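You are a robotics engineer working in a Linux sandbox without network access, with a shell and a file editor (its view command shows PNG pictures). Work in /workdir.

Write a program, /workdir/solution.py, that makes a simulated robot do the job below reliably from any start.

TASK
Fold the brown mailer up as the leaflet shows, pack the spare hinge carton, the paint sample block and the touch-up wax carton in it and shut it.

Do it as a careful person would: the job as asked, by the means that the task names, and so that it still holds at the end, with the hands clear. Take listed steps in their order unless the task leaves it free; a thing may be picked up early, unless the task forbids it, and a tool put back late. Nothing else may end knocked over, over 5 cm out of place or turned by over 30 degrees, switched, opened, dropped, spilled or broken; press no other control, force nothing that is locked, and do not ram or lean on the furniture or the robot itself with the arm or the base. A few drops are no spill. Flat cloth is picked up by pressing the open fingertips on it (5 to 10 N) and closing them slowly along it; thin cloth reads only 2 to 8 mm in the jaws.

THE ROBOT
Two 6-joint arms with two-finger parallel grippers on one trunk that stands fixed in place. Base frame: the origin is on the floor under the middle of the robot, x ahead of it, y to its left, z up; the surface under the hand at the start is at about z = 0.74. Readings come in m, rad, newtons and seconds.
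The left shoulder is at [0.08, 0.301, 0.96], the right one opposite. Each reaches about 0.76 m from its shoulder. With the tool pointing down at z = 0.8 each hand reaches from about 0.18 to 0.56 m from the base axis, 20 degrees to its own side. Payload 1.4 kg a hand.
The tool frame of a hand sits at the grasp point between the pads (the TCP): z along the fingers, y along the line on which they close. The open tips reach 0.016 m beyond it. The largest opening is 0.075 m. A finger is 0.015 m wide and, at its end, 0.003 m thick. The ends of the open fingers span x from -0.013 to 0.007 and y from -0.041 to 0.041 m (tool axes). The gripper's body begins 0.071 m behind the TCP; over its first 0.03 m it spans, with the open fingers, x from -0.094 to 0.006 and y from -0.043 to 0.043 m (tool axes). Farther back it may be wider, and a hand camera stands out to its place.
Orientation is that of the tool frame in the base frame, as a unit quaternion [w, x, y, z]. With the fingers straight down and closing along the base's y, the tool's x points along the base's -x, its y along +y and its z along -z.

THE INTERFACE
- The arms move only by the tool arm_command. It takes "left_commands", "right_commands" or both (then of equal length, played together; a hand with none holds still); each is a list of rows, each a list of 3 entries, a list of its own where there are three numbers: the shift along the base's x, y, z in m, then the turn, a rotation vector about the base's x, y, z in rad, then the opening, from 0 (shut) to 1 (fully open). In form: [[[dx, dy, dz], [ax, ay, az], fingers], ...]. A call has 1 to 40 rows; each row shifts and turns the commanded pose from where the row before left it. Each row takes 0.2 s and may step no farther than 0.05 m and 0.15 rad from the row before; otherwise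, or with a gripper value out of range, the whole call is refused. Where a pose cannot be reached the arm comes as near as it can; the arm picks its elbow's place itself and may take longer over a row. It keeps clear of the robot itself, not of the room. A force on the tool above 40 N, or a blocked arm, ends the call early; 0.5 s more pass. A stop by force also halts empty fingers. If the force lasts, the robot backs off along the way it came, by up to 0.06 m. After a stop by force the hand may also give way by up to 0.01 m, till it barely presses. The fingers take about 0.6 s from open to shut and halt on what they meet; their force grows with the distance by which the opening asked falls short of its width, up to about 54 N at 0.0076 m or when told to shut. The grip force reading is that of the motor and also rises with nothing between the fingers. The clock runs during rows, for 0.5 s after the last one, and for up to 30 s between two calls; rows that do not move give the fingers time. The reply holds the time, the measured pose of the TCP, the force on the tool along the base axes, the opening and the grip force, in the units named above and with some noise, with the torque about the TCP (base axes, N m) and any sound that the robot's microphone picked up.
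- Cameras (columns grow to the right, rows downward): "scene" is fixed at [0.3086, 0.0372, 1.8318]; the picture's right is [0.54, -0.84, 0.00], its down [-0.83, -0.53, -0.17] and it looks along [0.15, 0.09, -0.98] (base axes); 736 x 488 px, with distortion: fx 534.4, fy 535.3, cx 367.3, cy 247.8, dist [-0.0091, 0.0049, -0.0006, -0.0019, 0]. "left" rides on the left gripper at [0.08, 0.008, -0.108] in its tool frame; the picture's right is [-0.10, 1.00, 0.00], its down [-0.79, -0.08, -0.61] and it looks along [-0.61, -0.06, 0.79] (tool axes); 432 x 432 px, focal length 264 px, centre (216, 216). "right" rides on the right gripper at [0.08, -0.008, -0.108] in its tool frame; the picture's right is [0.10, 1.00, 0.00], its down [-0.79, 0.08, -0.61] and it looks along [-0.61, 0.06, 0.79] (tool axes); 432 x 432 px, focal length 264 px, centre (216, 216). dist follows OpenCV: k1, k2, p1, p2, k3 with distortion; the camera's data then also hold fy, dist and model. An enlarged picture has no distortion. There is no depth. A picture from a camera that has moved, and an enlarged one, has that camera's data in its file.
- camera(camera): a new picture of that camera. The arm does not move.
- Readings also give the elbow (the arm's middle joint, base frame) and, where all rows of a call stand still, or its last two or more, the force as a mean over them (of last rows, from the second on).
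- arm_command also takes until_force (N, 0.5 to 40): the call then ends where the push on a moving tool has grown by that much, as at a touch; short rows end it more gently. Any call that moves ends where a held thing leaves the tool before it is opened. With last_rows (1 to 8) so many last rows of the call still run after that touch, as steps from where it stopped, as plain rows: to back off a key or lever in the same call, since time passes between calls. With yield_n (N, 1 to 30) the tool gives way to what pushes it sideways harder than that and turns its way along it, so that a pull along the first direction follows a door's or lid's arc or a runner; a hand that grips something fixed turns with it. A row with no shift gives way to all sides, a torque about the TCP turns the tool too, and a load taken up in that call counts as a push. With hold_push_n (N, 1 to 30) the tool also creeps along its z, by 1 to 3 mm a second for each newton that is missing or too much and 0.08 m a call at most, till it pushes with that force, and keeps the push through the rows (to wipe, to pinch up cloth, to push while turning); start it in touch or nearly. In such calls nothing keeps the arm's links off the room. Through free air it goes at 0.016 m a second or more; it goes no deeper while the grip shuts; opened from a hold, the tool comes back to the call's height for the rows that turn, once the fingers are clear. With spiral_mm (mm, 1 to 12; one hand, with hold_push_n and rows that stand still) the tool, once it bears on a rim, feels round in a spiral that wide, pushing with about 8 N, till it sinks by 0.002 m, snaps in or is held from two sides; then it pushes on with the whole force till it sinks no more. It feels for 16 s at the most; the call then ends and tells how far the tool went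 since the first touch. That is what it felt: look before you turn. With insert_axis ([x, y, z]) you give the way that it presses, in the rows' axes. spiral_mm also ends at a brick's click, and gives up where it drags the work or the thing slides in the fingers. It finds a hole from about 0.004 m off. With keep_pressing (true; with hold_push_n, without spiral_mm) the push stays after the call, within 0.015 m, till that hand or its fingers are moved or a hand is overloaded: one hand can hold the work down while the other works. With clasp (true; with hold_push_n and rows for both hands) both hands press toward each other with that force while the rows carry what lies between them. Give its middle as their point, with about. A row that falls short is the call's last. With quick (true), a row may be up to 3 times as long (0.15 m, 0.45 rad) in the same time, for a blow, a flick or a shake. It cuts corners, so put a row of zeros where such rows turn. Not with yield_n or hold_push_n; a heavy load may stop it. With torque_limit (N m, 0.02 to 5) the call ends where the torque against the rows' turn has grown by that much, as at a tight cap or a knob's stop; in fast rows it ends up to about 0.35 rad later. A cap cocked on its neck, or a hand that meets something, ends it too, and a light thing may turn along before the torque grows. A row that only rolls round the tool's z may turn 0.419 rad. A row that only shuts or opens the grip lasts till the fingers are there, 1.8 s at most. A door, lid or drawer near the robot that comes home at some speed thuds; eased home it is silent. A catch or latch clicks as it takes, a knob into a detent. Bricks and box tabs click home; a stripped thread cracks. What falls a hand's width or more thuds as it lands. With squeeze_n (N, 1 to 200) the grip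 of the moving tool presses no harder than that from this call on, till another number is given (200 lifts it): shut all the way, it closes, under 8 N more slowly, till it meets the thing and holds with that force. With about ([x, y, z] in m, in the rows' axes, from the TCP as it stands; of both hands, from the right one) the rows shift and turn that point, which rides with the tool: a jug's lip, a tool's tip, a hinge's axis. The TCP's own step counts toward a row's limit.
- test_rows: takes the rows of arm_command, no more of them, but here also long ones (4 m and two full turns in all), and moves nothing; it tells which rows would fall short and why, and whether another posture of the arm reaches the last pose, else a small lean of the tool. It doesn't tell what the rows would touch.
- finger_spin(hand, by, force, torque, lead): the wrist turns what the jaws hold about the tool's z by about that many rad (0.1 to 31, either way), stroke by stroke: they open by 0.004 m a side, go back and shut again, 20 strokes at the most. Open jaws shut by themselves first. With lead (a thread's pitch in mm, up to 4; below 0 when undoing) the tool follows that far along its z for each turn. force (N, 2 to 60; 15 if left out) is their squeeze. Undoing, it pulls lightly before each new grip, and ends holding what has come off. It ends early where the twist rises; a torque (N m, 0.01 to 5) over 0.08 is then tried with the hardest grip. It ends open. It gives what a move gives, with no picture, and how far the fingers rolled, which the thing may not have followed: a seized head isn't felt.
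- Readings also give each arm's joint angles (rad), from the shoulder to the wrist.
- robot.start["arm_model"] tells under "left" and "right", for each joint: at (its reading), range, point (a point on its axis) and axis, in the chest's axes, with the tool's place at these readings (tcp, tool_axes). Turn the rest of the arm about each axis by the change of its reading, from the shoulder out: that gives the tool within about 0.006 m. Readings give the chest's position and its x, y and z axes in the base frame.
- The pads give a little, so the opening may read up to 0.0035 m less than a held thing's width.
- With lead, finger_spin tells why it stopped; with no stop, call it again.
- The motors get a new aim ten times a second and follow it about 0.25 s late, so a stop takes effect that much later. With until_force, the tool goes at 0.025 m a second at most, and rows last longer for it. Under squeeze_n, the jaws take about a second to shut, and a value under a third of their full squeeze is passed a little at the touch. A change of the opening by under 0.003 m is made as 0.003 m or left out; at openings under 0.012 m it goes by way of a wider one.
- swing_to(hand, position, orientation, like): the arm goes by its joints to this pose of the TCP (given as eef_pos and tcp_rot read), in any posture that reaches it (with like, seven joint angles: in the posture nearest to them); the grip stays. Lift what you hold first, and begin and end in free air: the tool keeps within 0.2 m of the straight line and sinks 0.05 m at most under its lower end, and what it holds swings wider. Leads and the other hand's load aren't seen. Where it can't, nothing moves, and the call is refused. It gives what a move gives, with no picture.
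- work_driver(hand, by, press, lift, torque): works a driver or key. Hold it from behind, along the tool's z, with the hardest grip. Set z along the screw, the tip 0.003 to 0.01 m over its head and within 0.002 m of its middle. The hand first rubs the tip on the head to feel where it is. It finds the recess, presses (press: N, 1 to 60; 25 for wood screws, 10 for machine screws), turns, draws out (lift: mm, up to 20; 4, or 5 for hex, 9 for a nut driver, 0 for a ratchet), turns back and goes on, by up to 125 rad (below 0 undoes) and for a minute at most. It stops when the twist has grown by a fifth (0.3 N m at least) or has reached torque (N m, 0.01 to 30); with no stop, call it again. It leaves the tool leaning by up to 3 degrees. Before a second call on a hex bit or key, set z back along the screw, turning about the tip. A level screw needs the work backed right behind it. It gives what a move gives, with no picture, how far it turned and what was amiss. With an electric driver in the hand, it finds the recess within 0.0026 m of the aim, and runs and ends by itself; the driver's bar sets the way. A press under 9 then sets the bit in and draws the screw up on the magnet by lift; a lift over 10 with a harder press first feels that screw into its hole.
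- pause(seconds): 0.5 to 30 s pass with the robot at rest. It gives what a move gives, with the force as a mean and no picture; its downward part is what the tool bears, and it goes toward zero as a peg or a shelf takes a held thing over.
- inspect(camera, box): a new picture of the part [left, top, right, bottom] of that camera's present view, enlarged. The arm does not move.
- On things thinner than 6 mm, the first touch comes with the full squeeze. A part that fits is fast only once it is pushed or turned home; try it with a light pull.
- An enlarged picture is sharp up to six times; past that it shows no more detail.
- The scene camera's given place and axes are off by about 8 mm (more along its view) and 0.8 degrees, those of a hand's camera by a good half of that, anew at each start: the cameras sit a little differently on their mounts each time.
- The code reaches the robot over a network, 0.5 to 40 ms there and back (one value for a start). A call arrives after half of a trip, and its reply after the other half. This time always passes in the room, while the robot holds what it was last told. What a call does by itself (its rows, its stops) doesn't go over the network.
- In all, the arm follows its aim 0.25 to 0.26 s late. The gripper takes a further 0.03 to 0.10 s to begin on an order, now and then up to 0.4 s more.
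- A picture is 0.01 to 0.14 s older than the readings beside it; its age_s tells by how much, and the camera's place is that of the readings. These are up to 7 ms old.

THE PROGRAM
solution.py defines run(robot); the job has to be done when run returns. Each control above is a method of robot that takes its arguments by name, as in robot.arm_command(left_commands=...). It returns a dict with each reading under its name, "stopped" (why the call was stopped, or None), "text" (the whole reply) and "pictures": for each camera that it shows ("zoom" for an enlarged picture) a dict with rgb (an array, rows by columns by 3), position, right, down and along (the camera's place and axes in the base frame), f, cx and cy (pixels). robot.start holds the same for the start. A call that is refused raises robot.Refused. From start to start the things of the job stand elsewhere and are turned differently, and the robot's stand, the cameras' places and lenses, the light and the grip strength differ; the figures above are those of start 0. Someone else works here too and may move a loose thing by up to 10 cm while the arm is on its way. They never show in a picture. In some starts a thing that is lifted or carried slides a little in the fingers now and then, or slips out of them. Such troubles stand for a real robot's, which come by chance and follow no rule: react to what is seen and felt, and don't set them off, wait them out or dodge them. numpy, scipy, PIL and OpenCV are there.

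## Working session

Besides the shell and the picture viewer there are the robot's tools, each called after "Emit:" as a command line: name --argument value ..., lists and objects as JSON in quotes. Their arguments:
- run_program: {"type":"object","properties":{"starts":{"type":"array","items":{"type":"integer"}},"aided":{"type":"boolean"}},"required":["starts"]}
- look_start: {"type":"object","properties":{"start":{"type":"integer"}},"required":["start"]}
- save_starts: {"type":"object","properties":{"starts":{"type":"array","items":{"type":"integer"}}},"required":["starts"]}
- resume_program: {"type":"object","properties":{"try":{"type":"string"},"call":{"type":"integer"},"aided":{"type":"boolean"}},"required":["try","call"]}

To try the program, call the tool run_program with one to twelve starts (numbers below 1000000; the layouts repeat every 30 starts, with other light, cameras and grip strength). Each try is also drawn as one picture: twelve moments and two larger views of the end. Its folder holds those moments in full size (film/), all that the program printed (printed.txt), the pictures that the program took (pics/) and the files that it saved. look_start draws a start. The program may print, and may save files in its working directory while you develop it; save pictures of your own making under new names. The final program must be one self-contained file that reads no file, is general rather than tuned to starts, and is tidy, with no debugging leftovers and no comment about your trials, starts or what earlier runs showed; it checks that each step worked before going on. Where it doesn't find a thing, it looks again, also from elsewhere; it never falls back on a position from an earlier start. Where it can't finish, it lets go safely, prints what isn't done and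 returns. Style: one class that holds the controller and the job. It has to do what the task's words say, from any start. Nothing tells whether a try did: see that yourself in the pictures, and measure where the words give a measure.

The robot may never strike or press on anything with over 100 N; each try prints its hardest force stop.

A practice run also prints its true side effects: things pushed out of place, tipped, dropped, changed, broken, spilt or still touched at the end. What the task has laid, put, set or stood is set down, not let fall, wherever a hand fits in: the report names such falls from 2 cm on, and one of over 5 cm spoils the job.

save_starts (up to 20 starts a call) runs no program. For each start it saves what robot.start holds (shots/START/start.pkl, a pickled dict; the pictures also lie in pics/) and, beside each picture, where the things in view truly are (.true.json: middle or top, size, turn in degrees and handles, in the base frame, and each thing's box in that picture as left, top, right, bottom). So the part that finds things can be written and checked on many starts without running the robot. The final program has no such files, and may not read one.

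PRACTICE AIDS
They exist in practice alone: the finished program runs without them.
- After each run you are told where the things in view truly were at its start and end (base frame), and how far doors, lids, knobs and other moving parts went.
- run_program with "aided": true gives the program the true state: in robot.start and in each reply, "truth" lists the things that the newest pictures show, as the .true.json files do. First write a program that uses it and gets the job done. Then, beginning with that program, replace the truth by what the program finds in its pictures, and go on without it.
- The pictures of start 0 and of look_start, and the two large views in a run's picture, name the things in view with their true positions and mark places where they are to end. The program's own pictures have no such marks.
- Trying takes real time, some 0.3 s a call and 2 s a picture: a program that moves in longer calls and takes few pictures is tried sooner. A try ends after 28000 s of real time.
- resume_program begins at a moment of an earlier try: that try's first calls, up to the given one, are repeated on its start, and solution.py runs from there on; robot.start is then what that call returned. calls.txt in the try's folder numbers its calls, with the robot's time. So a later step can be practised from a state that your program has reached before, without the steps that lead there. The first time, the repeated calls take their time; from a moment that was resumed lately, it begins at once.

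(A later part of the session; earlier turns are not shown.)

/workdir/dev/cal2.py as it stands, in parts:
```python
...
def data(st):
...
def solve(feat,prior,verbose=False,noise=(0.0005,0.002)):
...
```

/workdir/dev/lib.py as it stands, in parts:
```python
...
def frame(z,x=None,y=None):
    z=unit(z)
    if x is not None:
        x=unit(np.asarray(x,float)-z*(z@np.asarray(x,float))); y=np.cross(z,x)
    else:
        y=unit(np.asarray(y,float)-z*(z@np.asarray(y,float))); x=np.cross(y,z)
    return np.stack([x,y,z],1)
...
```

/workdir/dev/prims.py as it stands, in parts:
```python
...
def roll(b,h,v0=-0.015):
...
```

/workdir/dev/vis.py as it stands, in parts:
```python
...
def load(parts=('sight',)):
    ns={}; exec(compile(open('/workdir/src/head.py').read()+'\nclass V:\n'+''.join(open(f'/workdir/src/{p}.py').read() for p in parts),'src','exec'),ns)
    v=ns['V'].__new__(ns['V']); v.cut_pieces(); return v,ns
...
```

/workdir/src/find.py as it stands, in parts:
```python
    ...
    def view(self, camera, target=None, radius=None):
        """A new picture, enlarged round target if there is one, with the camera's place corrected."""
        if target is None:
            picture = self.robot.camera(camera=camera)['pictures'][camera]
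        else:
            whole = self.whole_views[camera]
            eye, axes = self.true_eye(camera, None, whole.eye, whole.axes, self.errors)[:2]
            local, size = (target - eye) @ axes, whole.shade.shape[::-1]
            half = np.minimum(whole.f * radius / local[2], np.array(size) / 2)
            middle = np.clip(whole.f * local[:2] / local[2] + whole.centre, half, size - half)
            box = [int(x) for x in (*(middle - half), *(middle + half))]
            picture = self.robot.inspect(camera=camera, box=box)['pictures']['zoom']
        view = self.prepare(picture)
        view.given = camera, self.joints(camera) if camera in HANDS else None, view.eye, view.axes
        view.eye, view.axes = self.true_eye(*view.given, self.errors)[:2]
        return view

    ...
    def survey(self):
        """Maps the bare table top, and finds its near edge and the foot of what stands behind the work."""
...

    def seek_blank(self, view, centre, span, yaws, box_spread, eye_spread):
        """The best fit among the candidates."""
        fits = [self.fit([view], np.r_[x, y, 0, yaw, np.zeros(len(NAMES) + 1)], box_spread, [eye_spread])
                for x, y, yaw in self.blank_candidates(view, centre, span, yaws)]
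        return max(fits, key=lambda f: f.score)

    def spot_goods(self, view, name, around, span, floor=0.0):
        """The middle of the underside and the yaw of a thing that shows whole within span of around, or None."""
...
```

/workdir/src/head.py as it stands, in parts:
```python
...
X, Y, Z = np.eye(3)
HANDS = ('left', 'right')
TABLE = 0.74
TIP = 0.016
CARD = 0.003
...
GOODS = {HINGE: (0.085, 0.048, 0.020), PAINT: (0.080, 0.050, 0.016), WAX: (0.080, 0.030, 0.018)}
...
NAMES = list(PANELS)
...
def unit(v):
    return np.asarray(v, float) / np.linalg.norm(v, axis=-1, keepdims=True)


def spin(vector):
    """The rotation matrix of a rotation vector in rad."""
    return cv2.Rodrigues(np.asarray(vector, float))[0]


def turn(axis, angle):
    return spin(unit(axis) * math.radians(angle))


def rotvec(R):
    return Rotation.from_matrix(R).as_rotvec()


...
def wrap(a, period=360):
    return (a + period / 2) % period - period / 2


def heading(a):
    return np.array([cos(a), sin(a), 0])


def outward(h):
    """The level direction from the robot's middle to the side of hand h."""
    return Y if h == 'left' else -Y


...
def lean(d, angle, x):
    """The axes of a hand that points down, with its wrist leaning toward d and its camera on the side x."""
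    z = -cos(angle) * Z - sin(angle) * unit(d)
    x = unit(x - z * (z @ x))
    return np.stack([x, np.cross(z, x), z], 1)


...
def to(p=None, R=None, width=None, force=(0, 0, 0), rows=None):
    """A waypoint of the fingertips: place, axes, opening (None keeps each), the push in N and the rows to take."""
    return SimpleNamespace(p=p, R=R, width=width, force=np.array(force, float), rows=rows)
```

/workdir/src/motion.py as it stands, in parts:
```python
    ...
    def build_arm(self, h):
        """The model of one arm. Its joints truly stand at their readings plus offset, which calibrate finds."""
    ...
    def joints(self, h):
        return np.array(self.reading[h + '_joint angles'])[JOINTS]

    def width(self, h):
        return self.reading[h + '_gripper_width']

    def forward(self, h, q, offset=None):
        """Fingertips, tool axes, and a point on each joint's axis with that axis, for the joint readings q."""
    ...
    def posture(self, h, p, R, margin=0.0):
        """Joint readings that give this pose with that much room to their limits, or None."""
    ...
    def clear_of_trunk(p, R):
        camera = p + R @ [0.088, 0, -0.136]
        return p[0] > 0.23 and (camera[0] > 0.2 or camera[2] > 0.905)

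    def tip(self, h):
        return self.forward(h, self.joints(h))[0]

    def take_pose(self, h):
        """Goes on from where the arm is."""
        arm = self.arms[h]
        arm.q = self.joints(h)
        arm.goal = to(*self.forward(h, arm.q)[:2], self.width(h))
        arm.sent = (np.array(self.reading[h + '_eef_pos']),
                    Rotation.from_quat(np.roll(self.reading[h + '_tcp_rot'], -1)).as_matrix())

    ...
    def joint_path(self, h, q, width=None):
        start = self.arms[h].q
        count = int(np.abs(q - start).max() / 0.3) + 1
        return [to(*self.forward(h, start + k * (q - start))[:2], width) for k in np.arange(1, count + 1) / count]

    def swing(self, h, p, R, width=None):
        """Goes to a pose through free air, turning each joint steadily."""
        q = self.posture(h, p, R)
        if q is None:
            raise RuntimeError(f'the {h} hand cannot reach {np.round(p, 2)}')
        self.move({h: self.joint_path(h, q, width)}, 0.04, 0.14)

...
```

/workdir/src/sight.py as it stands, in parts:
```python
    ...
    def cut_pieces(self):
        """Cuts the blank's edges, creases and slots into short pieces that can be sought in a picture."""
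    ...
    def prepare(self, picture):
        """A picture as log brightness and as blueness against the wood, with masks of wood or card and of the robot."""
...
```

```bash
cd /workdir; cat > src/calib.py <<'E'
    # ---- Calibrating arms and cameras on the flat blank ----

    def true_eye(self, camera, q, eye, axes, errors):
        """Where a camera truly is, and how that changes with errors: per camera 6 of its joints and 6 of its mount."""
        k = 12 * CAMERAS.index(camera)
        eye, axes = eye + axes @ errors[k + 6:k + 9], axes @ spin(errors[k + 9:k + 12])
        J = np.zeros((6, len(errors)))
        if camera in HANDS:
            (p0, R0, _, _), (p, R, points, joints) = self.forward(camera, q, 0), self.forward(camera, q, errors[k:k + 6])
            eye, axes = p + R @ R0.T @ (eye - p0), R @ R0.T @ axes
            J[:, k:k + 6] = np.r_[np.cross(joints, eye - points).T, joints.T]
        J[:3, k + 6:k + 9] = J[3:, k + 9:k + 12] = axes
        return eye, axes, J

    def eye_on_blank(self, given, errors, box):
        """The same, with the blank's shift and turn as the last three errors."""
        eye, axes, J = self.true_eye(*given, errors)
        J[:2, -3:-1] = -np.eye(2)
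        J[:, -1] = -np.r_[np.cross(Z, eye - box[:3]), Z]
        return eye, axes, J

    def solve_errors(self, shots):
        """The errors and the blank's place that agree best with all shots. Returns their covariance."""
        spread = np.r_[np.concatenate([[0.035] * 6 + [0.004] * 3 + [0.008] * 3] * 2), [0.01] * 9, [0.015] * 3, 1, 1, 1]
        for _ in range(5):
            H, g, R = np.diag(spread ** -2.0), -self.errors / spread ** 2, turn(Z, self.box[3])
            for given, seen_eye, seen_axes, weight in shots:
                eye, axes, J = self.eye_on_blank(given, self.errors, self.box)
                miss = np.r_[self.box[:3] + R @ seen_eye - eye, rotvec(R @ seen_axes @ axes.T)]
                weight = weight / (1 + miss @ weight @ miss / 25)
                H, g = H + J.T @ weight @ J, g + J.T @ weight @ miss
            step = np.linalg.solve(H, g)
            self.errors[:-3] += step[:-3]
            self.box[[0, 1, 3]] += step[-3:] * [1, 1, math.degrees(1)]
        return np.linalg.inv(H)

    def shoot_blank(self, view, covariance, seek):
        """Where a picture was taken from, in the blank's frame, and how sure that is; None if it shows too little."""
        J = self.eye_on_blank(view.given, self.errors, self.box)[2]
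        spread = np.linalg.cholesky(1.5 * J @ covariance @ J.T + np.diag([0.003] * 3 + [0.01] * 3) ** 2)
        fit = self.fit([view], self.box, np.zeros((len(self.box), 6)), [spread])
        if seek:
            sought = self.seek_blank(view, self.place(0, 0, CARD), 0.07, self.box[3] + np.arange(-12, 13, 1.5), spread)
            fit = max(fit, sought, key=lambda f: f.score)
        if fit.score < 45:
            return None
        inverse, R = np.linalg.inv(spread), turn(Z, fit.box[3])
        weight = inverse.T @ (fit.stiffness - np.eye(6)) @ inverse
        weight = np.linalg.solve(np.eye(6) + weight @ np.diag([0.0005] * 3 + [0.002] * 3) ** 2, weight)
        return view.given, R.T @ (fit.views[0].eye - fit.box[:3]), R.T @ fit.views[0].axes, weight

    def free_air(self, h, p, R):
        body = p + np.array([[0, 0, 0], [-0.094, 0.045, -0.09], [-0.094, -0.045, -0.09], [0.1, 0, -0.13], [0, 0, -0.25]]) @ R.T
        return (body[:, 2].min() > TABLE + 0.06 and body[:, 0].max() < self.table.far - 0.04 and body[4] @ outward(h) > -0.05
                and self.clear_of_trunk(p - 0.02 * (X + Z), R))

    def viewpoints(self, h, count):
        """Varied postures from which the hand's camera sees the blank, the highest first."""
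        rng, found = np.random.default_rng(0), []
        for _ in range(1500):
            R = lean(heading(rng.uniform(0, 360)), rng.uniform(0, 60), heading(rng.uniform(0, 360)))
            sight = R @ unit([-0.33, 0, 1])
            p = self.place(*rng.uniform(-0.07, 0.07, 2) + [0, 0.04], 0) - rng.uniform(0.22, 0.36) * sight - R @ [0.08, 0, -0.124]
            if sight[2] < -0.55 and self.free_air(h, p, R) and len(found) < 6 * count:
                q = self.posture(h, p, R, 0.15)
                found += [] if q is None else [(p[2] - sight[2] / 5, q)]
        rest = [q for _, q in sorted(found, key=lambda f: f[0])]
        chosen = rest[-1:]
        while rest and len(chosen) < count:
            chosen.append(max(rest, key=lambda q: min(np.linalg.norm(q - c) for c in chosen)))
        for i in range(1, len(chosen)):
            chosen[i:] = sorted(chosen[i:], key=lambda q: np.abs(q - chosen[i - 1]).max())
        return chosen

    def find_blank(self):
        """Looks for the flat blank anywhere on the table; returns the scene camera's shot of it."""
        for x, y, span in ((0.45, 0, 0.28), (0.45, 0.15, 0.17), (0.45, -0.15, 0.17)):
            centre = np.array([x, y, TABLE + CARD])
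            view = self.view('scene', centre, span + 0.15)
            spread = np.diag([0.004, 0.004, 0.015, 0.002, 0.002, 0.015])
            spread[:, 3:5] += 0.015 * np.array([np.r_[np.cross(a, view.eye - centre), a] for a in (X, Y)]).T
            fit = self.seek_blank(view, centre, span, np.arange(0, 360, 2.0), spread)
            if fit.score > 25:
                self.box = fit.box
                shot = self.shoot_blank(self.view('scene', self.place(0, 0.07, 0), 0.28), np.eye(len(self.errors)) * 1e-4, True)
                if shot:
                    return shot
        raise RuntimeError('the flat mailer is not found')

    def calibrate(self):
        """Finds the errors of both arms and all cameras. The blank has to lie still for it, which is checked."""
        shots = [self.find_blank()]
        covariance = self.solve_errors(shots)
        for h in HANDS:
            taken = 0
            for q in self.viewpoints(h, 16):
                path = self.joint_path(h, q, 0)
                if taken and not all(self.free_air(h, w.p + 0.02 * Z, w.R) for w in path):
                    self.swing(h, [0.4, 0.25 * outward(h)[1], TABLE + 0.19], lean(X, 0, -X))
                    path = self.joint_path(h, q, 0)
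                self.move({h: path}, 0.04, 0.14, wait=3)
                shot = self.shoot_blank(self.view(h), covariance, taken < 2)
                if shot:
                    taken += 1
                    shots.append(shot)
                    covariance = self.solve_errors(shots)
            self.rest(h)
            if taken < 8:
                raise RuntimeError(f'the {h} camera saw too little of the mailer')
        shot = self.shoot_blank(self.view('scene', self.place(0, 0.07, 0), 0.28), covariance, False)
        if shot is None or np.linalg.norm(shot[1] - shots[0][1]) > 0.02:
            raise RuntimeError('the mailer has moved')
        for k, h in enumerate(HANDS):
            arm = self.arms[h]
            arm.offset = self.errors[12 * k:12 * k + 6].copy()
            arm.goal = to(*self.forward(h, arm.q)[:2], arm.goal.width)
E
cat > src/init.py <<'E'
    """The controller and the job."""

    def __init__(self, robot):
        self.robot, self.reading, self.clicks = robot, robot.start, 0
        self.arms = {h: self.build_arm(h) for h in HANDS}
        self.errors = np.zeros(12 * len(CAMERAS) + 3)
        self.box = self.table = None
        self.cut_pieces()
        self.scene = self.prepare(robot.start['pictures']['scene'])
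        for h in HANDS:
            self.take_pose(h)
E
cat >> src/motion.py <<'E'

    def anchor(self, h):
        """Makes the commanded pose known again, by naming it outright."""
        self.take_pose(h)
        p, R = self.arms[h].sent
        self.reading = self.robot.swing_to(hand=h, position=p.tolist(), like=self.reading[h + '_joint angles'],
                                           orientation=np.roll(Rotation.from_matrix(R).as_quat(), 1).tolist())

    def rest(self, *hands):
        """Lifts the hands and takes them to the sides, out of the scene camera's way."""
        paths = {}
        for h in hands:
            goal = self.arms[h].goal
            self.move({h: to(np.maximum(goal.p, [-1, -1, TABLE + 0.11]))}, 0.04)
            q = self.posture(h, 0.17 * X + 0.55 * outward(h) + (TABLE + 0.2) * Z, lean(X, 0, -0.5 * X - outward(h)))
            paths[h] = self.joint_path(h, q)
        self.move(paths, 0.04, 0.14)
E
cat > src/job.py <<'E'
    # ---- The job ----

    def place(self, u, v, z):
        """A point of the mailer frame in the base frame."""
        return np.r_[self.box[:2], TABLE + z] + u * heading(self.box[3]) + v * heading(self.box[3] + 90)
E
python3 - <<'E'
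s=open('/workdir/src/head.py').read()
s=s.replace("HANDS = ('left', 'right')\n","HANDS = ('left', 'right')\nCAMERAS = (*HANDS, 'scene')\n")
open('/workdir/src/head.py','w').write(s)
s=open('/workdir/src/find.py').read()
s=s.replace("whole = self.whole_views[camera]","whole = self.scene")
s=s.replace("""A new picture, enlarged round target if there is one, with""","""A new picture, the scene camera's enlarged round target, with""")
s=s.replace("yaws, box_spread, eye_spread):","yaws, eye_spread):").replace("np.zeros(len(NAMES) + 1)], box_spread, [eye_spread])","np.zeros(len(NAMES) + 1)], np.zeros((len(NAMES) + 5, 6)), [eye_spread])")
open('/workdir/src/find.py','w').write(s)
E
cat > dev/build.py <<'E'
"""build.py [script] -> solution.py (final if no script)"""
import sys,os
os.chdir('/workdir')
parts=[p for p in('init','motion','sight','find','calib','look','goods','walls','sides','lid','job') if os.path.exists(f'src/{p}.py')]
s=open('src/head.py').read()+'\n\nclass Packer:\n'+'\n'.join(open(f'src/{p}.py').read() for p in parts)
if len(sys.argv)>1: s+='\n\n'+open('dev/dev.py').read()+open(f'dev/{sys.argv[1]}.py').read()
else: s+='\n\ndef run(robot):\n    Packer(robot).work()\n'
open('solution.py','w').write(s); compile(s,'s','exec')
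E
cat > dev/dev.py <<'E'
import pickle,glob,sys,traceback,copy
np.set_printoptions(precision=3,suppress=True,linewidth=200)
TN={'front':'front wall','back':'back wall','lid':'lid','flap':'tuck flap'}
for _s,_w in(('-','left'),('+','right')):
    for _a,_b in(('front ear','front ear'),('back ear','back ear'),('wing','lid wing'),('outer','outer wall'),('top','wall top'),('inner','inner wall')): TN[_a+_s]=_w+' '+_b
AB={n:{'front':'FW','back':'BW','lid':'L','flap':'TF'}.get(n) or ''.join(w[0] for w in n[:-1].split()).upper()+n[-1] for n in NAMES[1:]}
def mm(x): return np.round(1000*np.asarray(x)).astype(int)
class Proxy:
    def __init__(s,robot): s.r=robot; s.start=robot.start; s.Refused=robot.Refused; s.n=0; s.T={}; s.seen=set(); s.take(robot.start)
    def take(s,r):
        s.seen=set()
        for t in r.get('truth') or []: n=t['name'].replace('brown mailer ',''); s.T[n]=t; s.seen.add(n)
        return r
    def __getattr__(s,k):
        def f(**kw): s.n+=1; return s.take(getattr(s.r,k)(**kw))
        return f
class Dev(Packer):
    def __init__(s,robot):
        robot=Proxy(robot); s.f=open('log.txt','w',buffering=1); s.data=[]
        if 'arm_model' in robot.start and robot.start['time']<1: super().__init__(robot); return
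        key=(robot.start['time'],robot.start['left_joint angles'])
        best=min(((abs(k[0]-key[0])+np.abs(np.subtract(k[1],key[1])).sum(),-int(f.split('/')[-2][:3]),f,k) for f in glob.glob('/workdir/runs/*/keys.pkl') for k in pickle.load(open(f,'rb'))))
        d=pickle.load(open(best[2].replace('keys.pkl','snap%.1f.pkl'%best[3][0]),'rb')); robot.n,T=d.pop('proxy'); robot.T={**T,**robot.T}
        s.__dict__.update(d); s.robot=robot; s.cut_pieces(); s.note('resumed',best[2],best[0])
    def note(s,*a): print('#%d'%s.robot.n,*a,file=s.f)
    def snap(s,name):
        s.pause(0.5); key=(s.reading['time'],tuple(s.reading['left_joint angles']))
        d={k:v for k,v in s.__dict__.items() if k not in('robot','f','data','keys')}; d['proxy']=(s.robot.n,s.robot.T)
        d['reading']={k:v for k,v in s.reading.items() if k!='pictures'}
        pickle.dump(d,open('snap%.1f.pkl'%key[0],'wb')); s.keys=getattr(s,'keys',[])+[key]; pickle.dump(s.keys,open('keys.pkl','wb')); s.note('SNAP',name,s.angles())
    def true_box(s):
        T=s.robot.T; m=T['brown mailer']
        return np.array([*m['centre'][:2],0,m['yaw'],0,0]+[T.get(TN[n],{'now':0})['now'] for n in NAMES[1:]],float)
    def angles(s,only=None):
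        T=s.robot.T
        if 'brown mailer' not in T: return ''
        m=T['brown mailer']
        return ' '.join('%s=%.0f'%(AB[n],T[TN[n]]['now'])+('' if TN[n] in s.robot.seen else '?') for n in NAMES[1:] if TN[n] in T and abs(T[TN[n]]['now'])>1)+' @%d,%d/%.0f'%(*mm(m['centre'][:2]),m['yaw'])+(' t%d'%m['tilt'] if m['tilt'] else '')
    def move(s,paths,*a,**k):
        try: super().move(paths,*a,**k)
        finally:
            fr=sys._getframe(1); names=[]
            while fr and len(names)<3:
                if fr.f_code.co_name not in('<lambda>','ensure','attempt','main','run'): names.append(fr.f_code.co_name)
                fr=fr.f_back
                if fr and fr.f_code.co_name=='main': break
            s.note('  ','<'.join(names),*[f"{h[0]} e{mm(s.tip(h)-s.arms[h].goal.p)} F{np.round(s.arms[h].goal.force).astype(int)} w{1000*s.width(h):.0f}" for h in paths],s.reading.get('heard',''),s.angles())
def run(robot):
    d=Dev(robot)
    try: main(d)
    except Exception as e: d.note(traceback.format_exc()[-900:]); print('FAILED',repr(e)[:200])
    pickle.dump(d.data,open('data.pkl','wb'))
E
cat > dev/n1.py <<'E'
def main(d):
    aim=d.aim; last={}
    def aim2(h,p,R,F,b):
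        r=aim(h,p,R,F,b); return r
    sb=d.shoot_blank
    def sb2(view,cov,seek):
        s=sb(view,cov,seek); h=view.given[0]; d.note('shot',h,s is not None)
        d.data.append(dict(n=d.robot.n,given=view.given,shot=s,**(dict(q=d.arms[h].q,slip=d.arms[h].slip,qm=d.joints(h)) if h in HANDS else {}))); return s
    Dev.shoot_blank=lambda s,*a:sb2(*a)
    for h in HANDS: d.anchor(h)
    d.rest(*HANDS); d.survey(); print('table %.2f %.2f'%(d.table.near,d.table.far))
    d.calibrate(); t=d.true_box(); print('box',mm(d.box[:2]-t[:2]),round(wrap(d.box[3]-t[3]),2),'shots',sum(x['shot'] is not None for x in d.data),len(d.data))
    d.note(d.errors)
    v=d.view('scene')
    for n in GOODS:
        x=d.spot_goods(v,n,np.array([0.45,0]),0.62); T=d.robot.T.get(n); print(n[:5],x and T and (mm(x[0][:2]-T['centre'][:2]),round(wrap(x[1]-T['yaw'],180))),end=' ')
    d.snap('calibrated')
E
cat > dev/dry2.py <<'E'
"""dry2.py start[,start..] : runs solution.py's main on a kinematic fake robot; vision replaced by expectations"""
import sys,pickle,json,numpy as np,os
sys.path.insert(0,'/workdir'); sys.path.insert(0,'/workdir/dev'); os.makedirs('/tmp/dry',exist_ok=True); os.chdir('/tmp/dry')
import solution as S
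from scipy.spatial.transform import Rotation as Rot
class Fake:
    Refused=KeyError
    def __init__(s,st):
        s.start=pickle.load(open(f'/workdir/shots/{st}/start.pkl','rb'))
        s.start['truth']=json.load(open(f'/workdir/shots/{st}/pics/000_scene.true.json'))['things']
        s.r={k:v for k,v in s.start.items() if k not in('truth','pictures')}
    def arm_command(s,**kw):
        s.r=dict(s.r)
        for h in S.HANDS:
            if h+'_commands' in kw:
                assert 0<len(kw[h+'_commands'])<=40
                a=s.d.arms[h]; q=np.zeros(7); q[S.JOINTS]=a.q; s.r[h+'_joint angles']=list(q); s.r[h+'_gripper_width']=a.goal.width
                s.r[h+'_eef_pos']=list(a.sent[0]); s.r[h+'_tcp_rot']=list(np.roll(Rot.from_matrix(a.sent[1]).as_quat(),1))
        return s.r
    def camera(s,camera): return dict(pictures={camera:s.start['pictures'][camera]})
    def inspect(s,camera,box): return dict(pictures={'zoom':s.start['pictures'][camera]})
    def pause(s,seconds): return s.r
    def swing_to(s,**k): return s.r
def make(st):
    f=Fake(st); f.d=d=S.Dev(f); return d
E
python3 dev/build.py n1 && cd dev && python3 - <<'E'
from dry2 import *
import time
for st in range(30):
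    d=make(st); d.box=d.true_box(); d.table=S.SimpleNamespace(near=0.2,far={11:0.63,24:0.65}.get(st,0.7)); d.rest(*S.HANDS); o=[]; t=time.time()
    for h in S.HANDS:
        qs=d.viewpoints(h,16); bad=0
        for i,q in enumerate(qs):
            p=d.joint_path(h,q,0)
            if i and not all(d.free_air(h,w.p+0.02*S.Z,w.R) for w in p):
                d.swing(h,[0.4,0.25*S.outward(h)[1],0.93],S.lean(S.X,0,-S.X)); p=d.joint_path(h,q,0); bad+=1+100*(not all(d.free_air(h,w.p+0.02*S.Z,w.R) for w in p))
            d.move({h:p},0.04,0.14)
        o+=[len(qs),bad,np.ptp(qs,axis=0).round(1)]; d.rest(h)
    if st%4==3 or o[1]>99 or o[4]>99: print(st,*o,'%.1f'%(time.time()-t))
E
```

```text
3 16 2 [1.1 1.3 2.3 2.2 1.7 3.8] 16 1 [1.3 1.3 2.  1.9 1.5 3.7] 8.8
7 16 0 [1.  1.3 2.  1.5 1.2 3.7] 16 0 [1.7 1.4 1.6 1.7 1.6 3.7] 6.6
11 16 1 [1.  1.2 2.  2.1 1.4 3.5] 16 0 [1.7 1.1 1.4 1.2 1.6 3.7] 5.7
15 16 1 [1.3 1.3 1.9 1.9 1.3 3.8] 16 2 [1.2 1.4 2.4 1.9 1.8 3.7] 8.5
19 16 1 [1.1 1.2 1.9 1.8 1.5 3.7] 16 0 [1.3 1.  1.9 1.9 1.6 3.4] 8.0
23 16 0 [1.3 0.9 1.9 2.1 1.7 3.8] 16 0 [1.4 0.9 2.  1.8 1.7 3.4] 10.5
27 16 1 [1.3 1.4 2.1 1.8 1.3 3.5] 16 1 [1.5 1.  1.7 1.7 1.8 3.6] 7.2
```

Emit:
run_program --starts '[17,19,24,12,11]' --aided true

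```text
start 17: the program ran to its end; ended at 150 s after 80 calls; force stops 0; side effects: none; picture: runs/116_start17/film.png
truly, at the start (base frame, m): brown mailer middle [0.549, -0.004, 0.741], turned 72.0 degrees; spare hinge carton middle [0.451, 0.402, 0.75], turned -102.0 degrees; brown mailer inside top [0.545, -0.003, 0.743], turned 72.0 degrees; paint sample block middle [0.58, 0.297, 0.748], turned -12.0 degrees; touch-up wax carton middle [0.481, -0.341, 0.749], turned 101.0 degrees; brown mailer left inner wall middle [0.486, -0.202, 0.741], turned to 0.0 degrees (shut 90.0, open 0.0); brown mailer left wall top middle [0.496, -0.168, 0.741], turned to 0.0 degrees (shut 90.0, open 0.0); brown mailer left outer wall middle [0.508, -0.134, 0.741], turned to 0.0 degrees (shut 90.0, open 0.0)
truly, at the end (base frame, m): brown mailer middle [0.549, -0.004, 0.741], turned 72.0 degrees; spare hinge carton middle [0.451, 0.402, 0.75], turned -102.0 degrees; brown mailer inside top [0.545, -0.003, 0.743], turned 72.0 degrees; paint sample block middle [0.58, 0.297, 0.748], turned -12.0 degrees; touch-up wax carton middle [0.481, -0.341, 0.749], turned 101.0 degrees
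truly, parts that move: brown mailer left inner wall turns from 90 (shut) to 0 (open) degrees: 0 at the start, 0 to 0 on the way, 0 at the end; brown mailer left wall top turns from 90 (shut) to 0 (open) degrees: 0 at the start, 0 to 0 on the way, 0 at the end; brown mailer left outer wall turns from 90 (shut) to 0 (open) degrees: 0 at the start, 0 to 0 on the way, 0 at the end; brown mailer back wall turns from 90 (shut) to 0 (open) degrees: -0 at the start, -0 to -0 on the way, -0 at the end; brown mailer right back ear turns from 90 (shut) to 0 (open) degrees: 0 at the start, 0 to 0 on the way, 0 at the end; brown mailer right outer wall turns from 90 (shut) to 0 (open) degrees: 0 at the start, 0 to 0 on the way, 0 at the end; brown mailer front wall turns from 90 (shut) to 0 (open) degrees: 0 at the start, 0 to 0 on the way, 0 at the end; brown mailer lid turns from 90 (shut) to 0 (open) degrees: -0 at the start, -0 to -0 on the way, -0 at the end
table 0.30 0.83
box [10 -9] -0.94 shots 33 34
spare (array([20, -8]), -1) paint (array([15, -9]), -1) touch (array([14, -7]), 3)

start 19: the program ran to its end; ended at 124 s after 70 calls; force stops 0; side effects: none; picture: runs/116_start19/film.png
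truly, at the start (base frame, m): brown mailer middle [0.417, 0.03, 0.741], turned -180.0 degrees; spare hinge carton middle [0.28, 0.446, 0.75], turned -152.0 degrees; brown mailer inside top [0.417, 0.026, 0.743], turned -180.0 degrees; paint sample block middle [0.461, 0.246, 0.748], turned 114.0 degrees; touch-up wax carton middle [0.318, -0.354, 0.749], turned -107.0 degrees; brown mailer right back ear middle [0.29, -0.063, 0.741], turned to 0.0 degrees (shut 90.0, open 0.0); brown mailer right lid wing middle [0.301, -0.158, 0.741], turned to 0.0 degrees (shut 90.0, open 0.0); brown mailer back wall middle [0.418, -0.065, 0.741], turned to -0.0 degrees (shut 90.0, open 0.0); brown mailer right outer wall middle [0.281, 0.029, 0.741], turned to -0.0 degrees (shut 90.0, open 0.0); brown mailer lid middle [0.418, -0.157, 0.741], turned to -0.0 degrees (shut 90.0, open 0.0); brown mailer right wall top middle [0.245, 0.029, 0.741], turned to 0.0 degrees (shut 90.0, open 0.0); brown mailer right front ear middle [0.29, 0.122, 0.741], turned to -0.0 degrees (shut 90.0, open 0.0); brown mailer front wall middle [0.417, 0.123, 0.741], turned to 0.0 degrees (shut 90.0, open 0.0); brown mailer right inner wall middle [0.21, 0.029, 0.741], turned to 0.0 degrees (shut 90.0, open 0.0); brown mailer tuck flap middle [0.418, -0.246, 0.741], turned to -0.0 degrees (shut 90.0, open 0.0); brown mailer left back ear middle [0.545, -0.063, 0.741], turned to 0.0 degrees (shut 90.0, open 0.0)
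truly, at the end (base frame, m): brown mailer middle [0.417, 0.03, 0.741], turned -180.0 degrees; spare hinge carton middle [0.28, 0.446, 0.75], turned -152.0 degrees; brown mailer inside top [0.417, 0.026, 0.743], turned -180.0 degrees; paint sample block middle [0.461, 0.246, 0.748], turned 114.0 degrees; touch-up wax carton middle [0.318, -0.354, 0.749], turned -107.0 degrees; brown mailer right back ear middle [0.29, -0.063, 0.741], turned to 0.0 degrees (shut 90.0, open 0.0); brown mailer right outer wall middle [0.281, 0.029, 0.741], turned to -0.0 degrees (shut 90.0, open 0.0); brown mailer right wall top middle [0.245, 0.029, 0.741], turned to 0.0 degrees (shut 90.0, open 0.0); brown mailer right lid wing middle [0.301, -0.158, 0.741], turned to 0.0 degrees (shut 90.0, open 0.0); brown mailer right inner wall middle [0.21, 0.029, 0.741], turned to 0.0 degrees (shut 90.0, open 0.0); brown mailer back wall middle [0.418, -0.065, 0.741], turned to -0.0 degrees (shut 90.0, open 0.0); brown mailer lid middle [0.418, -0.157, 0.741], turned to -0.0 degrees (shut 90.0, open 0.0); brown mailer right front ear middle [0.29, 0.122, 0.741], turned to -0.0 degrees (shut 90.0, open 0.0); brown mailer front wall middle [0.417, 0.123, 0.741], turned to 0.0 degrees (shut 90.0, open 0.0); brown mailer tuck flap middle [0.418, -0.246, 0.741], turned to -0.0 degrees (shut 90.0, open 0.0); brown mailer left back ear middle [0.545, -0.063, 0.741], turned to 0.0 degrees (shut 90.0, open 0.0)
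truly, parts that move: brown mailer right back ear turns from 90 (shut) to 0 (open) degrees: 0 at the start, 0 to 0 on the way, 0 at the end; brown mailer right lid wing turns from 90 (shut) to 0 (open) degrees: 0 at the start, 0 to 0 on the way, 0 at the end; brown mailer back wall turns from 90 (shut) to 0 (open) degrees: -0 at the start, -0 to -0 on the way, -0 at the end; brown mailer right outer wall turns from 90 (shut) to 0 (open) degrees: -0 at the start, -0 to -0 on the way, -0 at the end; brown mailer lid turns from 90 (shut) to 0 (open) degrees: -0 at the start, -0 to -0 on the way, -0 at the end; brown mailer right wall top turns from 90 (shut) to 0 (open) degrees: 0 at the start, 0 to 0 on the way, 0 at the end; brown mailer right front ear turns from 90 (shut) to 0 (open) degrees: -0 at the start, -0 to -0 on the way, -0 at the end; brown mailer front wall turns from 90 (shut) to 0 (open) degrees: 0 at the start, 0 to 0 on the way, 0 at the end
table 0.18 0.69
FAILED RuntimeError("row 8 (row 8: the arm would meet the robot's body; short by 0.004 m and 0.052 rad)")

start 24: the program ran to its end; ended at 58 s after 35 calls; force stops 0; side effects: none; picture: runs/116_start24/film.png
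truly, at the start (base frame, m): brown mailer middle [0.389, -0.137, 0.741], turned -168.0 degrees; spare hinge carton middle [0.477, 0.121, 0.75], turned -101.0 degrees; brown mailer inside top [0.39, -0.141, 0.743], turned -168.0 degrees; paint sample block middle [0.228, 0.178, 0.748], turned -112.0 degrees; touch-up wax carton middle [0.264, -0.502, 0.749], turned -165.0 degrees; brown mailer right back ear middle [0.285, -0.255, 0.741], turned to 0.0 degrees (shut 90.0, open 0.0); brown mailer right lid wing middle [0.316, -0.345, 0.741], turned to 0.0 degrees (shut 90.0, open 0.0); brown mailer right outer wall middle [0.256, -0.167, 0.741], turned to 0.0 degrees (shut 90.0, open 0.0); brown mailer back wall middle [0.409, -0.229, 0.741], turned to -0.0 degrees (shut 90.0, open 0.0); brown mailer right wall top middle [0.221, -0.174, 0.741], turned to 0.0 degrees (shut 90.0, open 0.0); brown mailer right inner wall middle [0.187, -0.182, 0.741], turned to 0.0 degrees (shut 90.0, open 0.0); brown mailer lid middle [0.429, -0.32, 0.741], turned to -0.0 degrees (shut 90.0, open 0.0); brown mailer right front ear middle [0.245, -0.074, 0.741], turned to -0.0 degrees (shut 90.0, open 0.0); brown mailer front wall middle [0.369, -0.046, 0.741], turned to 0.0 degrees (shut 90.0, open 0.0); brown mailer tuck flap middle [0.448, -0.406, 0.741], turned to -0.0 degrees (shut 90.0, open 0.0); brown mailer left back ear middle [0.533, -0.201, 0.741], turned to 0.0 degrees (shut 90.0, open 0.0)
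truly, at the end (base frame, m): brown mailer middle [0.389, -0.137, 0.741], turned -168.0 degrees; spare hinge carton middle [0.477, 0.121, 0.75], turned -101.0 degrees; brown mailer inside top [0.39, -0.141, 0.743], turned -168.0 degrees; paint sample block middle [0.228, 0.178, 0.748], turned -112.0 degrees; touch-up wax carton middle [0.264, -0.502, 0.749], turned -165.0 degrees; brown mailer right front ear middle [0.245, -0.074, 0.741], turned to -0.0 degrees (shut 90.0, open 0.0); brown mailer front wall middle [0.369, -0.046, 0.741], turned to 0.0 degrees (shut 90.0, open 0.0); brown mailer right outer wall middle [0.256, -0.167, 0.741], turned to 0.0 degrees (shut 90.0, open 0.0); brown mailer right wall top middle [0.221, -0.174, 0.741], turned to 0.0 degrees (shut 90.0, open 0.0); brown mailer right inner wall middle [0.187, -0.182, 0.741], turned to 0.0 degrees (shut 90.0, open 0.0); brown mailer right back ear middle [0.285, -0.255, 0.741], turned to 0.0 degrees (shut 90.0, open 0.0); brown mailer back wall middle [0.409, -0.229, 0.741], turned to -0.0 degrees (shut 90.0, open 0.0); brown mailer left front ear middle [0.494, -0.02, 0.741], turned to -0.0 degrees (shut 90.0, open 0.0); brown mailer left outer wall middle [0.522, -0.108, 0.741], turned to 0.0 degrees (shut 90.0, open 0.0); brown mailer right lid wing middle [0.316, -0.345, 0.741], turned to 0.0 degrees (shut 90.0, open 0.0); brown mailer left wall top middle [0.557, -0.101, 0.741], turned to 0.0 degrees (shut 90.0, open 0.0)
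truly, parts that move: brown mailer right back ear turns from 90 (shut) to 0 (open) degrees: 0 at the start, 0 to 0 on the way, 0 at the end; brown mailer right lid wing turns from 90 (shut) to 0 (open) degrees: 0 at the start, 0 to 0 on the way, 0 at the end; brown mailer right outer wall turns from 90 (shut) to 0 (open) degrees: 0 at the start, 0 to 0 on the way, 0 at the end; brown mailer back wall turns from 90 (shut) to 0 (open) degrees: -0 at the start, -0 to -0 on the way, -0 at the end; brown mailer right wall top turns from 90 (shut) to 0 (open) degrees: 0 at the start, 0 to 0 on the way, 0 at the end; brown mailer right inner wall turns from 90 (shut) to 0 (open) degrees: 0 at the start, 0 to 0 on the way, 0 at the end; brown mailer lid turns from 90 (shut) to 0 (open) degrees: -0 at the start, -0 to -0 on the way, -0 at the end; brown mailer right front ear turns from 90 (shut) to 0 (open) degrees: -0 at the start, -0 to -0 on the way, -0 at the end
table 0.18 0.66
FAILED RuntimeError("row 3 (row 3: the arm would meet the robot's body; short by 0.025 m and 0.052 rad)")

start 12: the program ran to its end; ended at 69 s after 38 calls; force stops 0; side effects: none; picture: runs/116_start12/film.png
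truly, at the start (base frame, m): brown mailer middle [0.413, -0.112, 0.741], turned 86.0 degrees; spare hinge carton middle [0.498, 0.259, 0.75], turned 44.0 degrees; brown mailer inside top [0.409, -0.112, 0.743], turned 86.0 degrees; paint sample block middle [0.342, 0.338, 0.748], turned -49.0 degrees; touch-up wax carton middle [0.313, -0.421, 0.749], turned 60.0 degrees; brown mailer back wall middle [0.319, -0.106, 0.741], turned to -0.0 degrees (shut 90.0, open 0.0); brown mailer lid middle [0.227, -0.099, 0.741], turned to -0.0 degrees (shut 90.0, open 0.0); brown mailer right back ear middle [0.329, 0.021, 0.741], turned to 0.0 degrees (shut 90.0, open 0.0); brown mailer left back ear middle [0.311, -0.233, 0.741], turned to 0.0 degrees (shut 90.0, open 0.0); brown mailer right inner wall middle [0.427, 0.094, 0.741], turned to 0.0 degrees (shut 90.0, open 0.0); brown mailer left lid wing middle [0.218, -0.215, 0.741], turned to 0.0 degrees (shut 90.0, open 0.0); brown mailer right lid wing middle [0.234, 0.017, 0.741], turned to 0.0 degrees (shut 90.0, open 0.0); brown mailer right wall top middle [0.425, 0.059, 0.741], turned to 0.0 degrees (shut 90.0, open 0.0); brown mailer right outer wall middle [0.422, 0.024, 0.741], turned to 0.0 degrees (shut 90.0, open 0.0); brown mailer left outer wall middle [0.403, -0.248, 0.741], turned to 0.0 degrees (shut 90.0, open 0.0); brown mailer tuck flap middle [0.138, -0.093, 0.741], turned to -0.0 degrees (shut 90.0, open 0.0)
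truly, at the end (base frame, m): brown mailer middle [0.413, -0.112, 0.741], turned 86.0 degrees; spare hinge carton middle [0.498, 0.259, 0.75], turned 44.0 degrees; brown mailer inside top [0.409, -0.112, 0.743], turned 86.0 degrees; paint sample block middle [0.342, 0.338, 0.748], turned -49.0 degrees; touch-up wax carton middle [0.313, -0.421, 0.749], turned 60.0 degrees; brown mailer right back ear middle [0.329, 0.021, 0.741], turned to 0.0 degrees (shut 90.0, open 0.0); brown mailer right lid wing middle [0.234, 0.017, 0.741], turned to 0.0 degrees (shut 90.0, open 0.0); brown mailer right outer wall middle [0.422, 0.024, 0.741], turned to 0.0 degrees (shut 90.0, open 0.0); brown mailer right wall top middle [0.425, 0.059, 0.741], turned to 0.0 degrees (shut 90.0, open 0.0); brown mailer right inner wall middle [0.427, 0.094, 0.741], turned to 0.0 degrees (shut 90.0, open 0.0); brown mailer back wall middle [0.319, -0.106, 0.741], turned to -0.0 degrees (shut 90.0, open 0.0); brown mailer lid middle [0.227, -0.099, 0.741], turned to -0.0 degrees (shut 90.0, open 0.0); brown mailer tuck flap middle [0.138, -0.093, 0.741], turned to -0.0 degrees (shut 90.0, open 0.0); brown mailer right front ear middle [0.514, 0.008, 0.741], turned to -0.0 degrees (shut 90.0, open 0.0); brown mailer left lid wing middle [0.218, -0.215, 0.741], turned to 0.0 degrees (shut 90.0, open 0.0); brown mailer front wall middle [0.506, -0.119, 0.741], turned to 0.0 degrees (shut 90.0, open 0.0)
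truly, parts that move: brown mailer back wall turns from 90 (shut) to 0 (open) degrees: -0 at the start, -0 to -0 on the way, -0 at the end; brown mailer lid turns from 90 (shut) to 0 (open) degrees: -0 at the start, -0 to -0 on the way, -0 at the end; brown mailer right back ear turns from 90 (shut) to 0 (open) degrees: 0 at the start, 0 to 0 on the way, 0 at the end; brown mailer left back ear turns from 90 (shut) to 0 (open) degrees: 0 at the start, 0 to 0 on the way, 0 at the end; brown mailer right inner wall turns from 90 (shut) to 0 (open) degrees: 0 at the start, 0 to 0 on the way, 0 at the end; brown mailer left lid wing turns from 90 (shut) to 0 (open) degrees: 0 at the start, 0 to 0 on the way, 0 at the end; brown mailer right lid wing turns from 90 (shut) to 0 (open) degrees: 0 at the start, 0 to 0 on the way, 0 at the end; brown mailer right wall top turns from 90 (shut) to 0 (open) degrees: 0 at the start, 0 to 0 on the way, 0 at the end
table 0.19 0.68
FAILED RuntimeError("row 3 (row 3: the arm would meet the robot's body; short by 0.021 m and 0.087 rad)")

start 11: the program ran to its end; ended at 45 s after 23 calls; force stops 0; side effects: none; picture: runs/116_start11/film.png
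truly, at the start (base frame, m): brown mailer middle [0.336, -0.181, 0.741], turned -28.0 degrees; spare hinge carton middle [0.509, 0.265, 0.75], turned -149.0 degrees; brown mailer inside top [0.337, -0.178, 0.743], turned -28.0 degrees; paint sample block middle [0.324, 0.186, 0.748], turned -30.0 degrees; touch-up wax carton middle [0.433, -0.402, 0.749], turned -137.0 degrees; brown mailer left lid wing middle [0.32, 0.039, 0.741], turned to 0.0 degrees (shut 90.0, open 0.0); brown mailer left back ear middle [0.266, -0.04, 0.741], turned to 0.0 degrees (shut 90.0, open 0.0); brown mailer front wall middle [0.292, -0.264, 0.741], turned to 0.0 degrees (shut 90.0, open 0.0); brown mailer right front ear middle [0.405, -0.322, 0.741], turned to -0.0 degrees (shut 90.0, open 0.0); brown mailer right outer wall middle [0.456, -0.244, 0.741], turned to 0.0 degrees (shut 90.0, open 0.0); brown mailer back wall middle [0.379, -0.098, 0.741], turned to -0.0 degrees (shut 90.0, open 0.0); brown mailer lid middle [0.422, -0.016, 0.741], turned to -0.0 degrees (shut 90.0, open 0.0); brown mailer left front ear middle [0.18, -0.204, 0.741], turned to -0.0 degrees (shut 90.0, open 0.0); brown mailer left outer wall middle [0.215, -0.118, 0.741], turned to 0.0 degrees (shut 90.0, open 0.0); brown mailer left wall top middle [0.184, -0.101, 0.741], turned to 0.0 degrees (shut 90.0, open 0.0); brown mailer left inner wall middle [0.152, -0.085, 0.741], turned to 0.0 degrees (shut 90.0, open 0.0)
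truly, at the end (base frame, m): brown mailer middle [0.336, -0.181, 0.741], turned -28.0 degrees; spare hinge carton middle [0.509, 0.265, 0.75], turned -149.0 degrees; brown mailer inside top [0.337, -0.178, 0.743], turned -28.0 degrees; paint sample block middle [0.324, 0.186, 0.748], turned -30.0 degrees; touch-up wax carton middle [0.433, -0.402, 0.749], turned -137.0 degrees; brown mailer left back ear middle [0.266, -0.04, 0.741], turned to 0.0 degrees (shut 90.0, open 0.0); brown mailer left outer wall middle [0.215, -0.118, 0.741], turned to 0.0 degrees (shut 90.0, open 0.0); brown mailer left wall top middle [0.184, -0.101, 0.741], turned to 0.0 degrees (shut 90.0, open 0.0); brown mailer back wall middle [0.379, -0.098, 0.741], turned to -0.0 degrees (shut 90.0, open 0.0); brown mailer left inner wall middle [0.152, -0.085, 0.741], turned to 0.0 degrees (shut 90.0, open 0.0); brown mailer left lid wing middle [0.32, 0.039, 0.741], turned to 0.0 degrees (shut 90.0, open 0.0); brown mailer left front ear middle [0.18, -0.204, 0.741], turned to -0.0 degrees (shut 90.0, open 0.0); brown mailer lid middle [0.422, -0.016, 0.741], turned to -0.0 degrees (shut 90.0, open 0.0); brown mailer front wall middle [0.292, -0.264, 0.741], turned to 0.0 degrees (shut 90.0, open 0.0); brown mailer right back ear middle [0.492, -0.158, 0.741], turned to 0.0 degrees (shut 90.0, open 0.0); brown mailer tuck flap middle [0.464, 0.063, 0.741], turned to -0.0 degrees (shut 90.0, open 0.0)
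truly, parts that move: brown mailer left lid wing turns from 90 (shut) to 0 (open) degrees: 0 at the start, 0 to 0 on the way, 0 at the end; brown mailer left back ear turns from 90 (shut) to 0 (open) degrees: 0 at the start, 0 to 0 on the way, 0 at the end; brown mailer front wall turns from 90 (shut) to 0 (open) degrees: 0 at the start, 0 to 0 on the way, 0 at the end; brown mailer right front ear turns from 90 (shut) to 0 (open) degrees: -0 at the start, -0 to -0 on the way, -0 at the end; brown mailer right outer wall turns from 90 (shut) to 0 (open) degrees: 0 at the start, 0 to 0 on the way, 0 at the end; brown mailer back wall turns from 90 (shut) to 0 (open) degrees: -0 at the start, -0 to -0 on the way, -0 at the end; brown mailer lid turns from 90 (shut) to 0 (open) degrees: -0 at the start, -0 to -0 on the way, -0 at the end; brown mailer left front ear turns from 90 (shut) to 0 (open) degrees: -0 at the start, -0 to -0 on the way, -0 at the end
table 0.17 0.64
FAILED RuntimeError("row 5 (row 5: the arm would meet the robot's body; short by 0.003 m and 0.035 rad)")
```

```bash
cd /workdir
cat > dev/t4.py <<'E'
from dry2 import *
import glob
d=make(17); D=pickle.load(open('/workdir/runs/116_start17/data.pkl','rb')); shots=[x['shot'] for x in D[:-1] if x['shot']]
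d.box=d.true_box(); t=d.box.copy()
for k in(1,2):
    d.errors[:]=0; C=d.solve_errors(shots); C=d.solve_errors(shots)
    print(S.mm(d.box[:2]-t[:2]),d.box[3]-t[3],'sd',np.sqrt(np.diag(C))[-3:]*[1000,1000,57]); print(S.mm(d.errors[:36]).reshape(3,12)); print(S.mm(np.sqrt(np.diag(C))[:36]).reshape(3,12))
    r=[]
    for g,e,a,w in shots:
        eye,axes,J=d.eye_on_blank(g,d.errors,d.box); R=S.turn(S.Z,d.box[3]); m=np.r_[d.box[:3]+R@e-eye,S.rotvec(R@a@axes.T)]; r.append(m@w@m)
    print(np.round(r).astype(int)); break
for st in(17,19,24,12,11):
    D=[x for x in pickle.load(open(f'/workdir/runs/116_start{st}/data.pkl','rb')) if 'q' in x]
    for h in S.HANDS:
        E=[x for x in D if x['given'][0]==h]
        if len(E)<5: continue
        e=np.array([x['q']-x['qm'] for x in E]); sl=np.array([x['slip'] for x in E])
        c=np.array([np.linalg.lstsq(np.c_[np.ones(len(e)),sl[:,j]],e[:,j],rcond=None)[0] for j in range(6)])
        print(st,h,len(E),sum(x['shot'] is None for x in E),'sag',S.mm(c[:,0]),'fric',S.mm(c[:,1]),'res',S.mm((e-c[:,0]-c[:,1]*sl).std(0)))
E
cd dev; python3 t4.py; for s in 19 24 12 11; do grep -B2 Traceback ../runs/116_start$s/log.txt | head -2; done; cd ..; python3 - <<'E'
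from PIL import Image
import glob
ims=[Image.open(sorted(glob.glob(f'/workdir/runs/116_start{s}/film/*'))[-1]).convert('RGB') for s in(19,24,12,11)]
print(sorted(glob.glob('/workdir/runs/116_start19/film/*'))[-4:],ims[0].size)
W=Image.new('RGB',(1200,800))
for i,im in enumerate(ims): W.paste(im.resize((600,400)),(i%2*600,i//2*400))
W.save('/tmp/a.png')
E
```

```text
[10 -9] -0.9400227844057838 sd [0.384 0.745 0.074]
[[ 22  -2  -5 -53  17  17  -2  -2  -9  10   4   3]
 [-21  -5   8 -16  -4  10  -4  -1   1   7   1   4]
 [  0   0   0   0   0   0  -7  -9  12  -4  14  17]]
[[ 1  2  3  1  1  8  1  0  0  1  5  6]
 [ 1  2  2  1  1  8  1  0  0  1  5  6]
 [10 10 10 10 10 10  5  5  1  5  5  3]]
[ 1 12  3  2  1  5 19  3  7  6 18  5 13 10  7 11  3  6 11 13  5  8  9 13 11  6 13 12  9  9  6 15]
17 left 16 1 sag [-1  5  2 -1  0  0] fric [-1  0  0  2  1  1] res [3 4 3 6 3 3]
17 right 16 0 sag [ 0  5  2 -2 -2 -2] fric [0 1 3 7 1 0] res [ 3  7 11  7  3  3]
19 left 16 0 sag [ 0  3  6 -1  0  1] fric [ 0  0  1  0  5 -2] res [5 4 6 6 4 4]
19 right 13 0 sag [ 1  7  2  0  1 -1] fric [1 1 3 5 3 0] res [4 4 6 5 8 3]
24 left 13 0 sag [-1  7 -4  7 -2 -2] fric [-3  8 10  8  1  1] res [ 3 14 24 15  2  2]
12 left 14 0 sag [ 0  4  5  0 -2  1] fric [ 0 -1  0  0  0 -4] res [3 5 7 6 3 2]
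11 left 7 0 sag [ 2  5  3 -2 -1  2] fric [-2 -1  0 -1  1  0] res [2 2 4 5 4 2]
#69 shot right True
#70    calibrate r e[0 0 0] F[0 0 0] w0   @417,30/-180
#34 shot left True
#35    calibrate l e[0 0 0] F[0 0 0] w0   @389,-137/-168
#37 shot left True
#38    calibrate l e[0 0 0] F[0 0 0] w0   @413,-112/86
#22 shot left True
#23    calibrate l e[0 0 0] F[0 0 0] w0   @336,-181/-28
['/workdir/runs/116_start19/film/08_97s.png', '/workdir/runs/116_start19/film/09_109s.png', '/workdir/runs/116_start19/film/10_117s.png', '/workdir/runs/116_start19/film/11_124s.png'] (640, 400)
```

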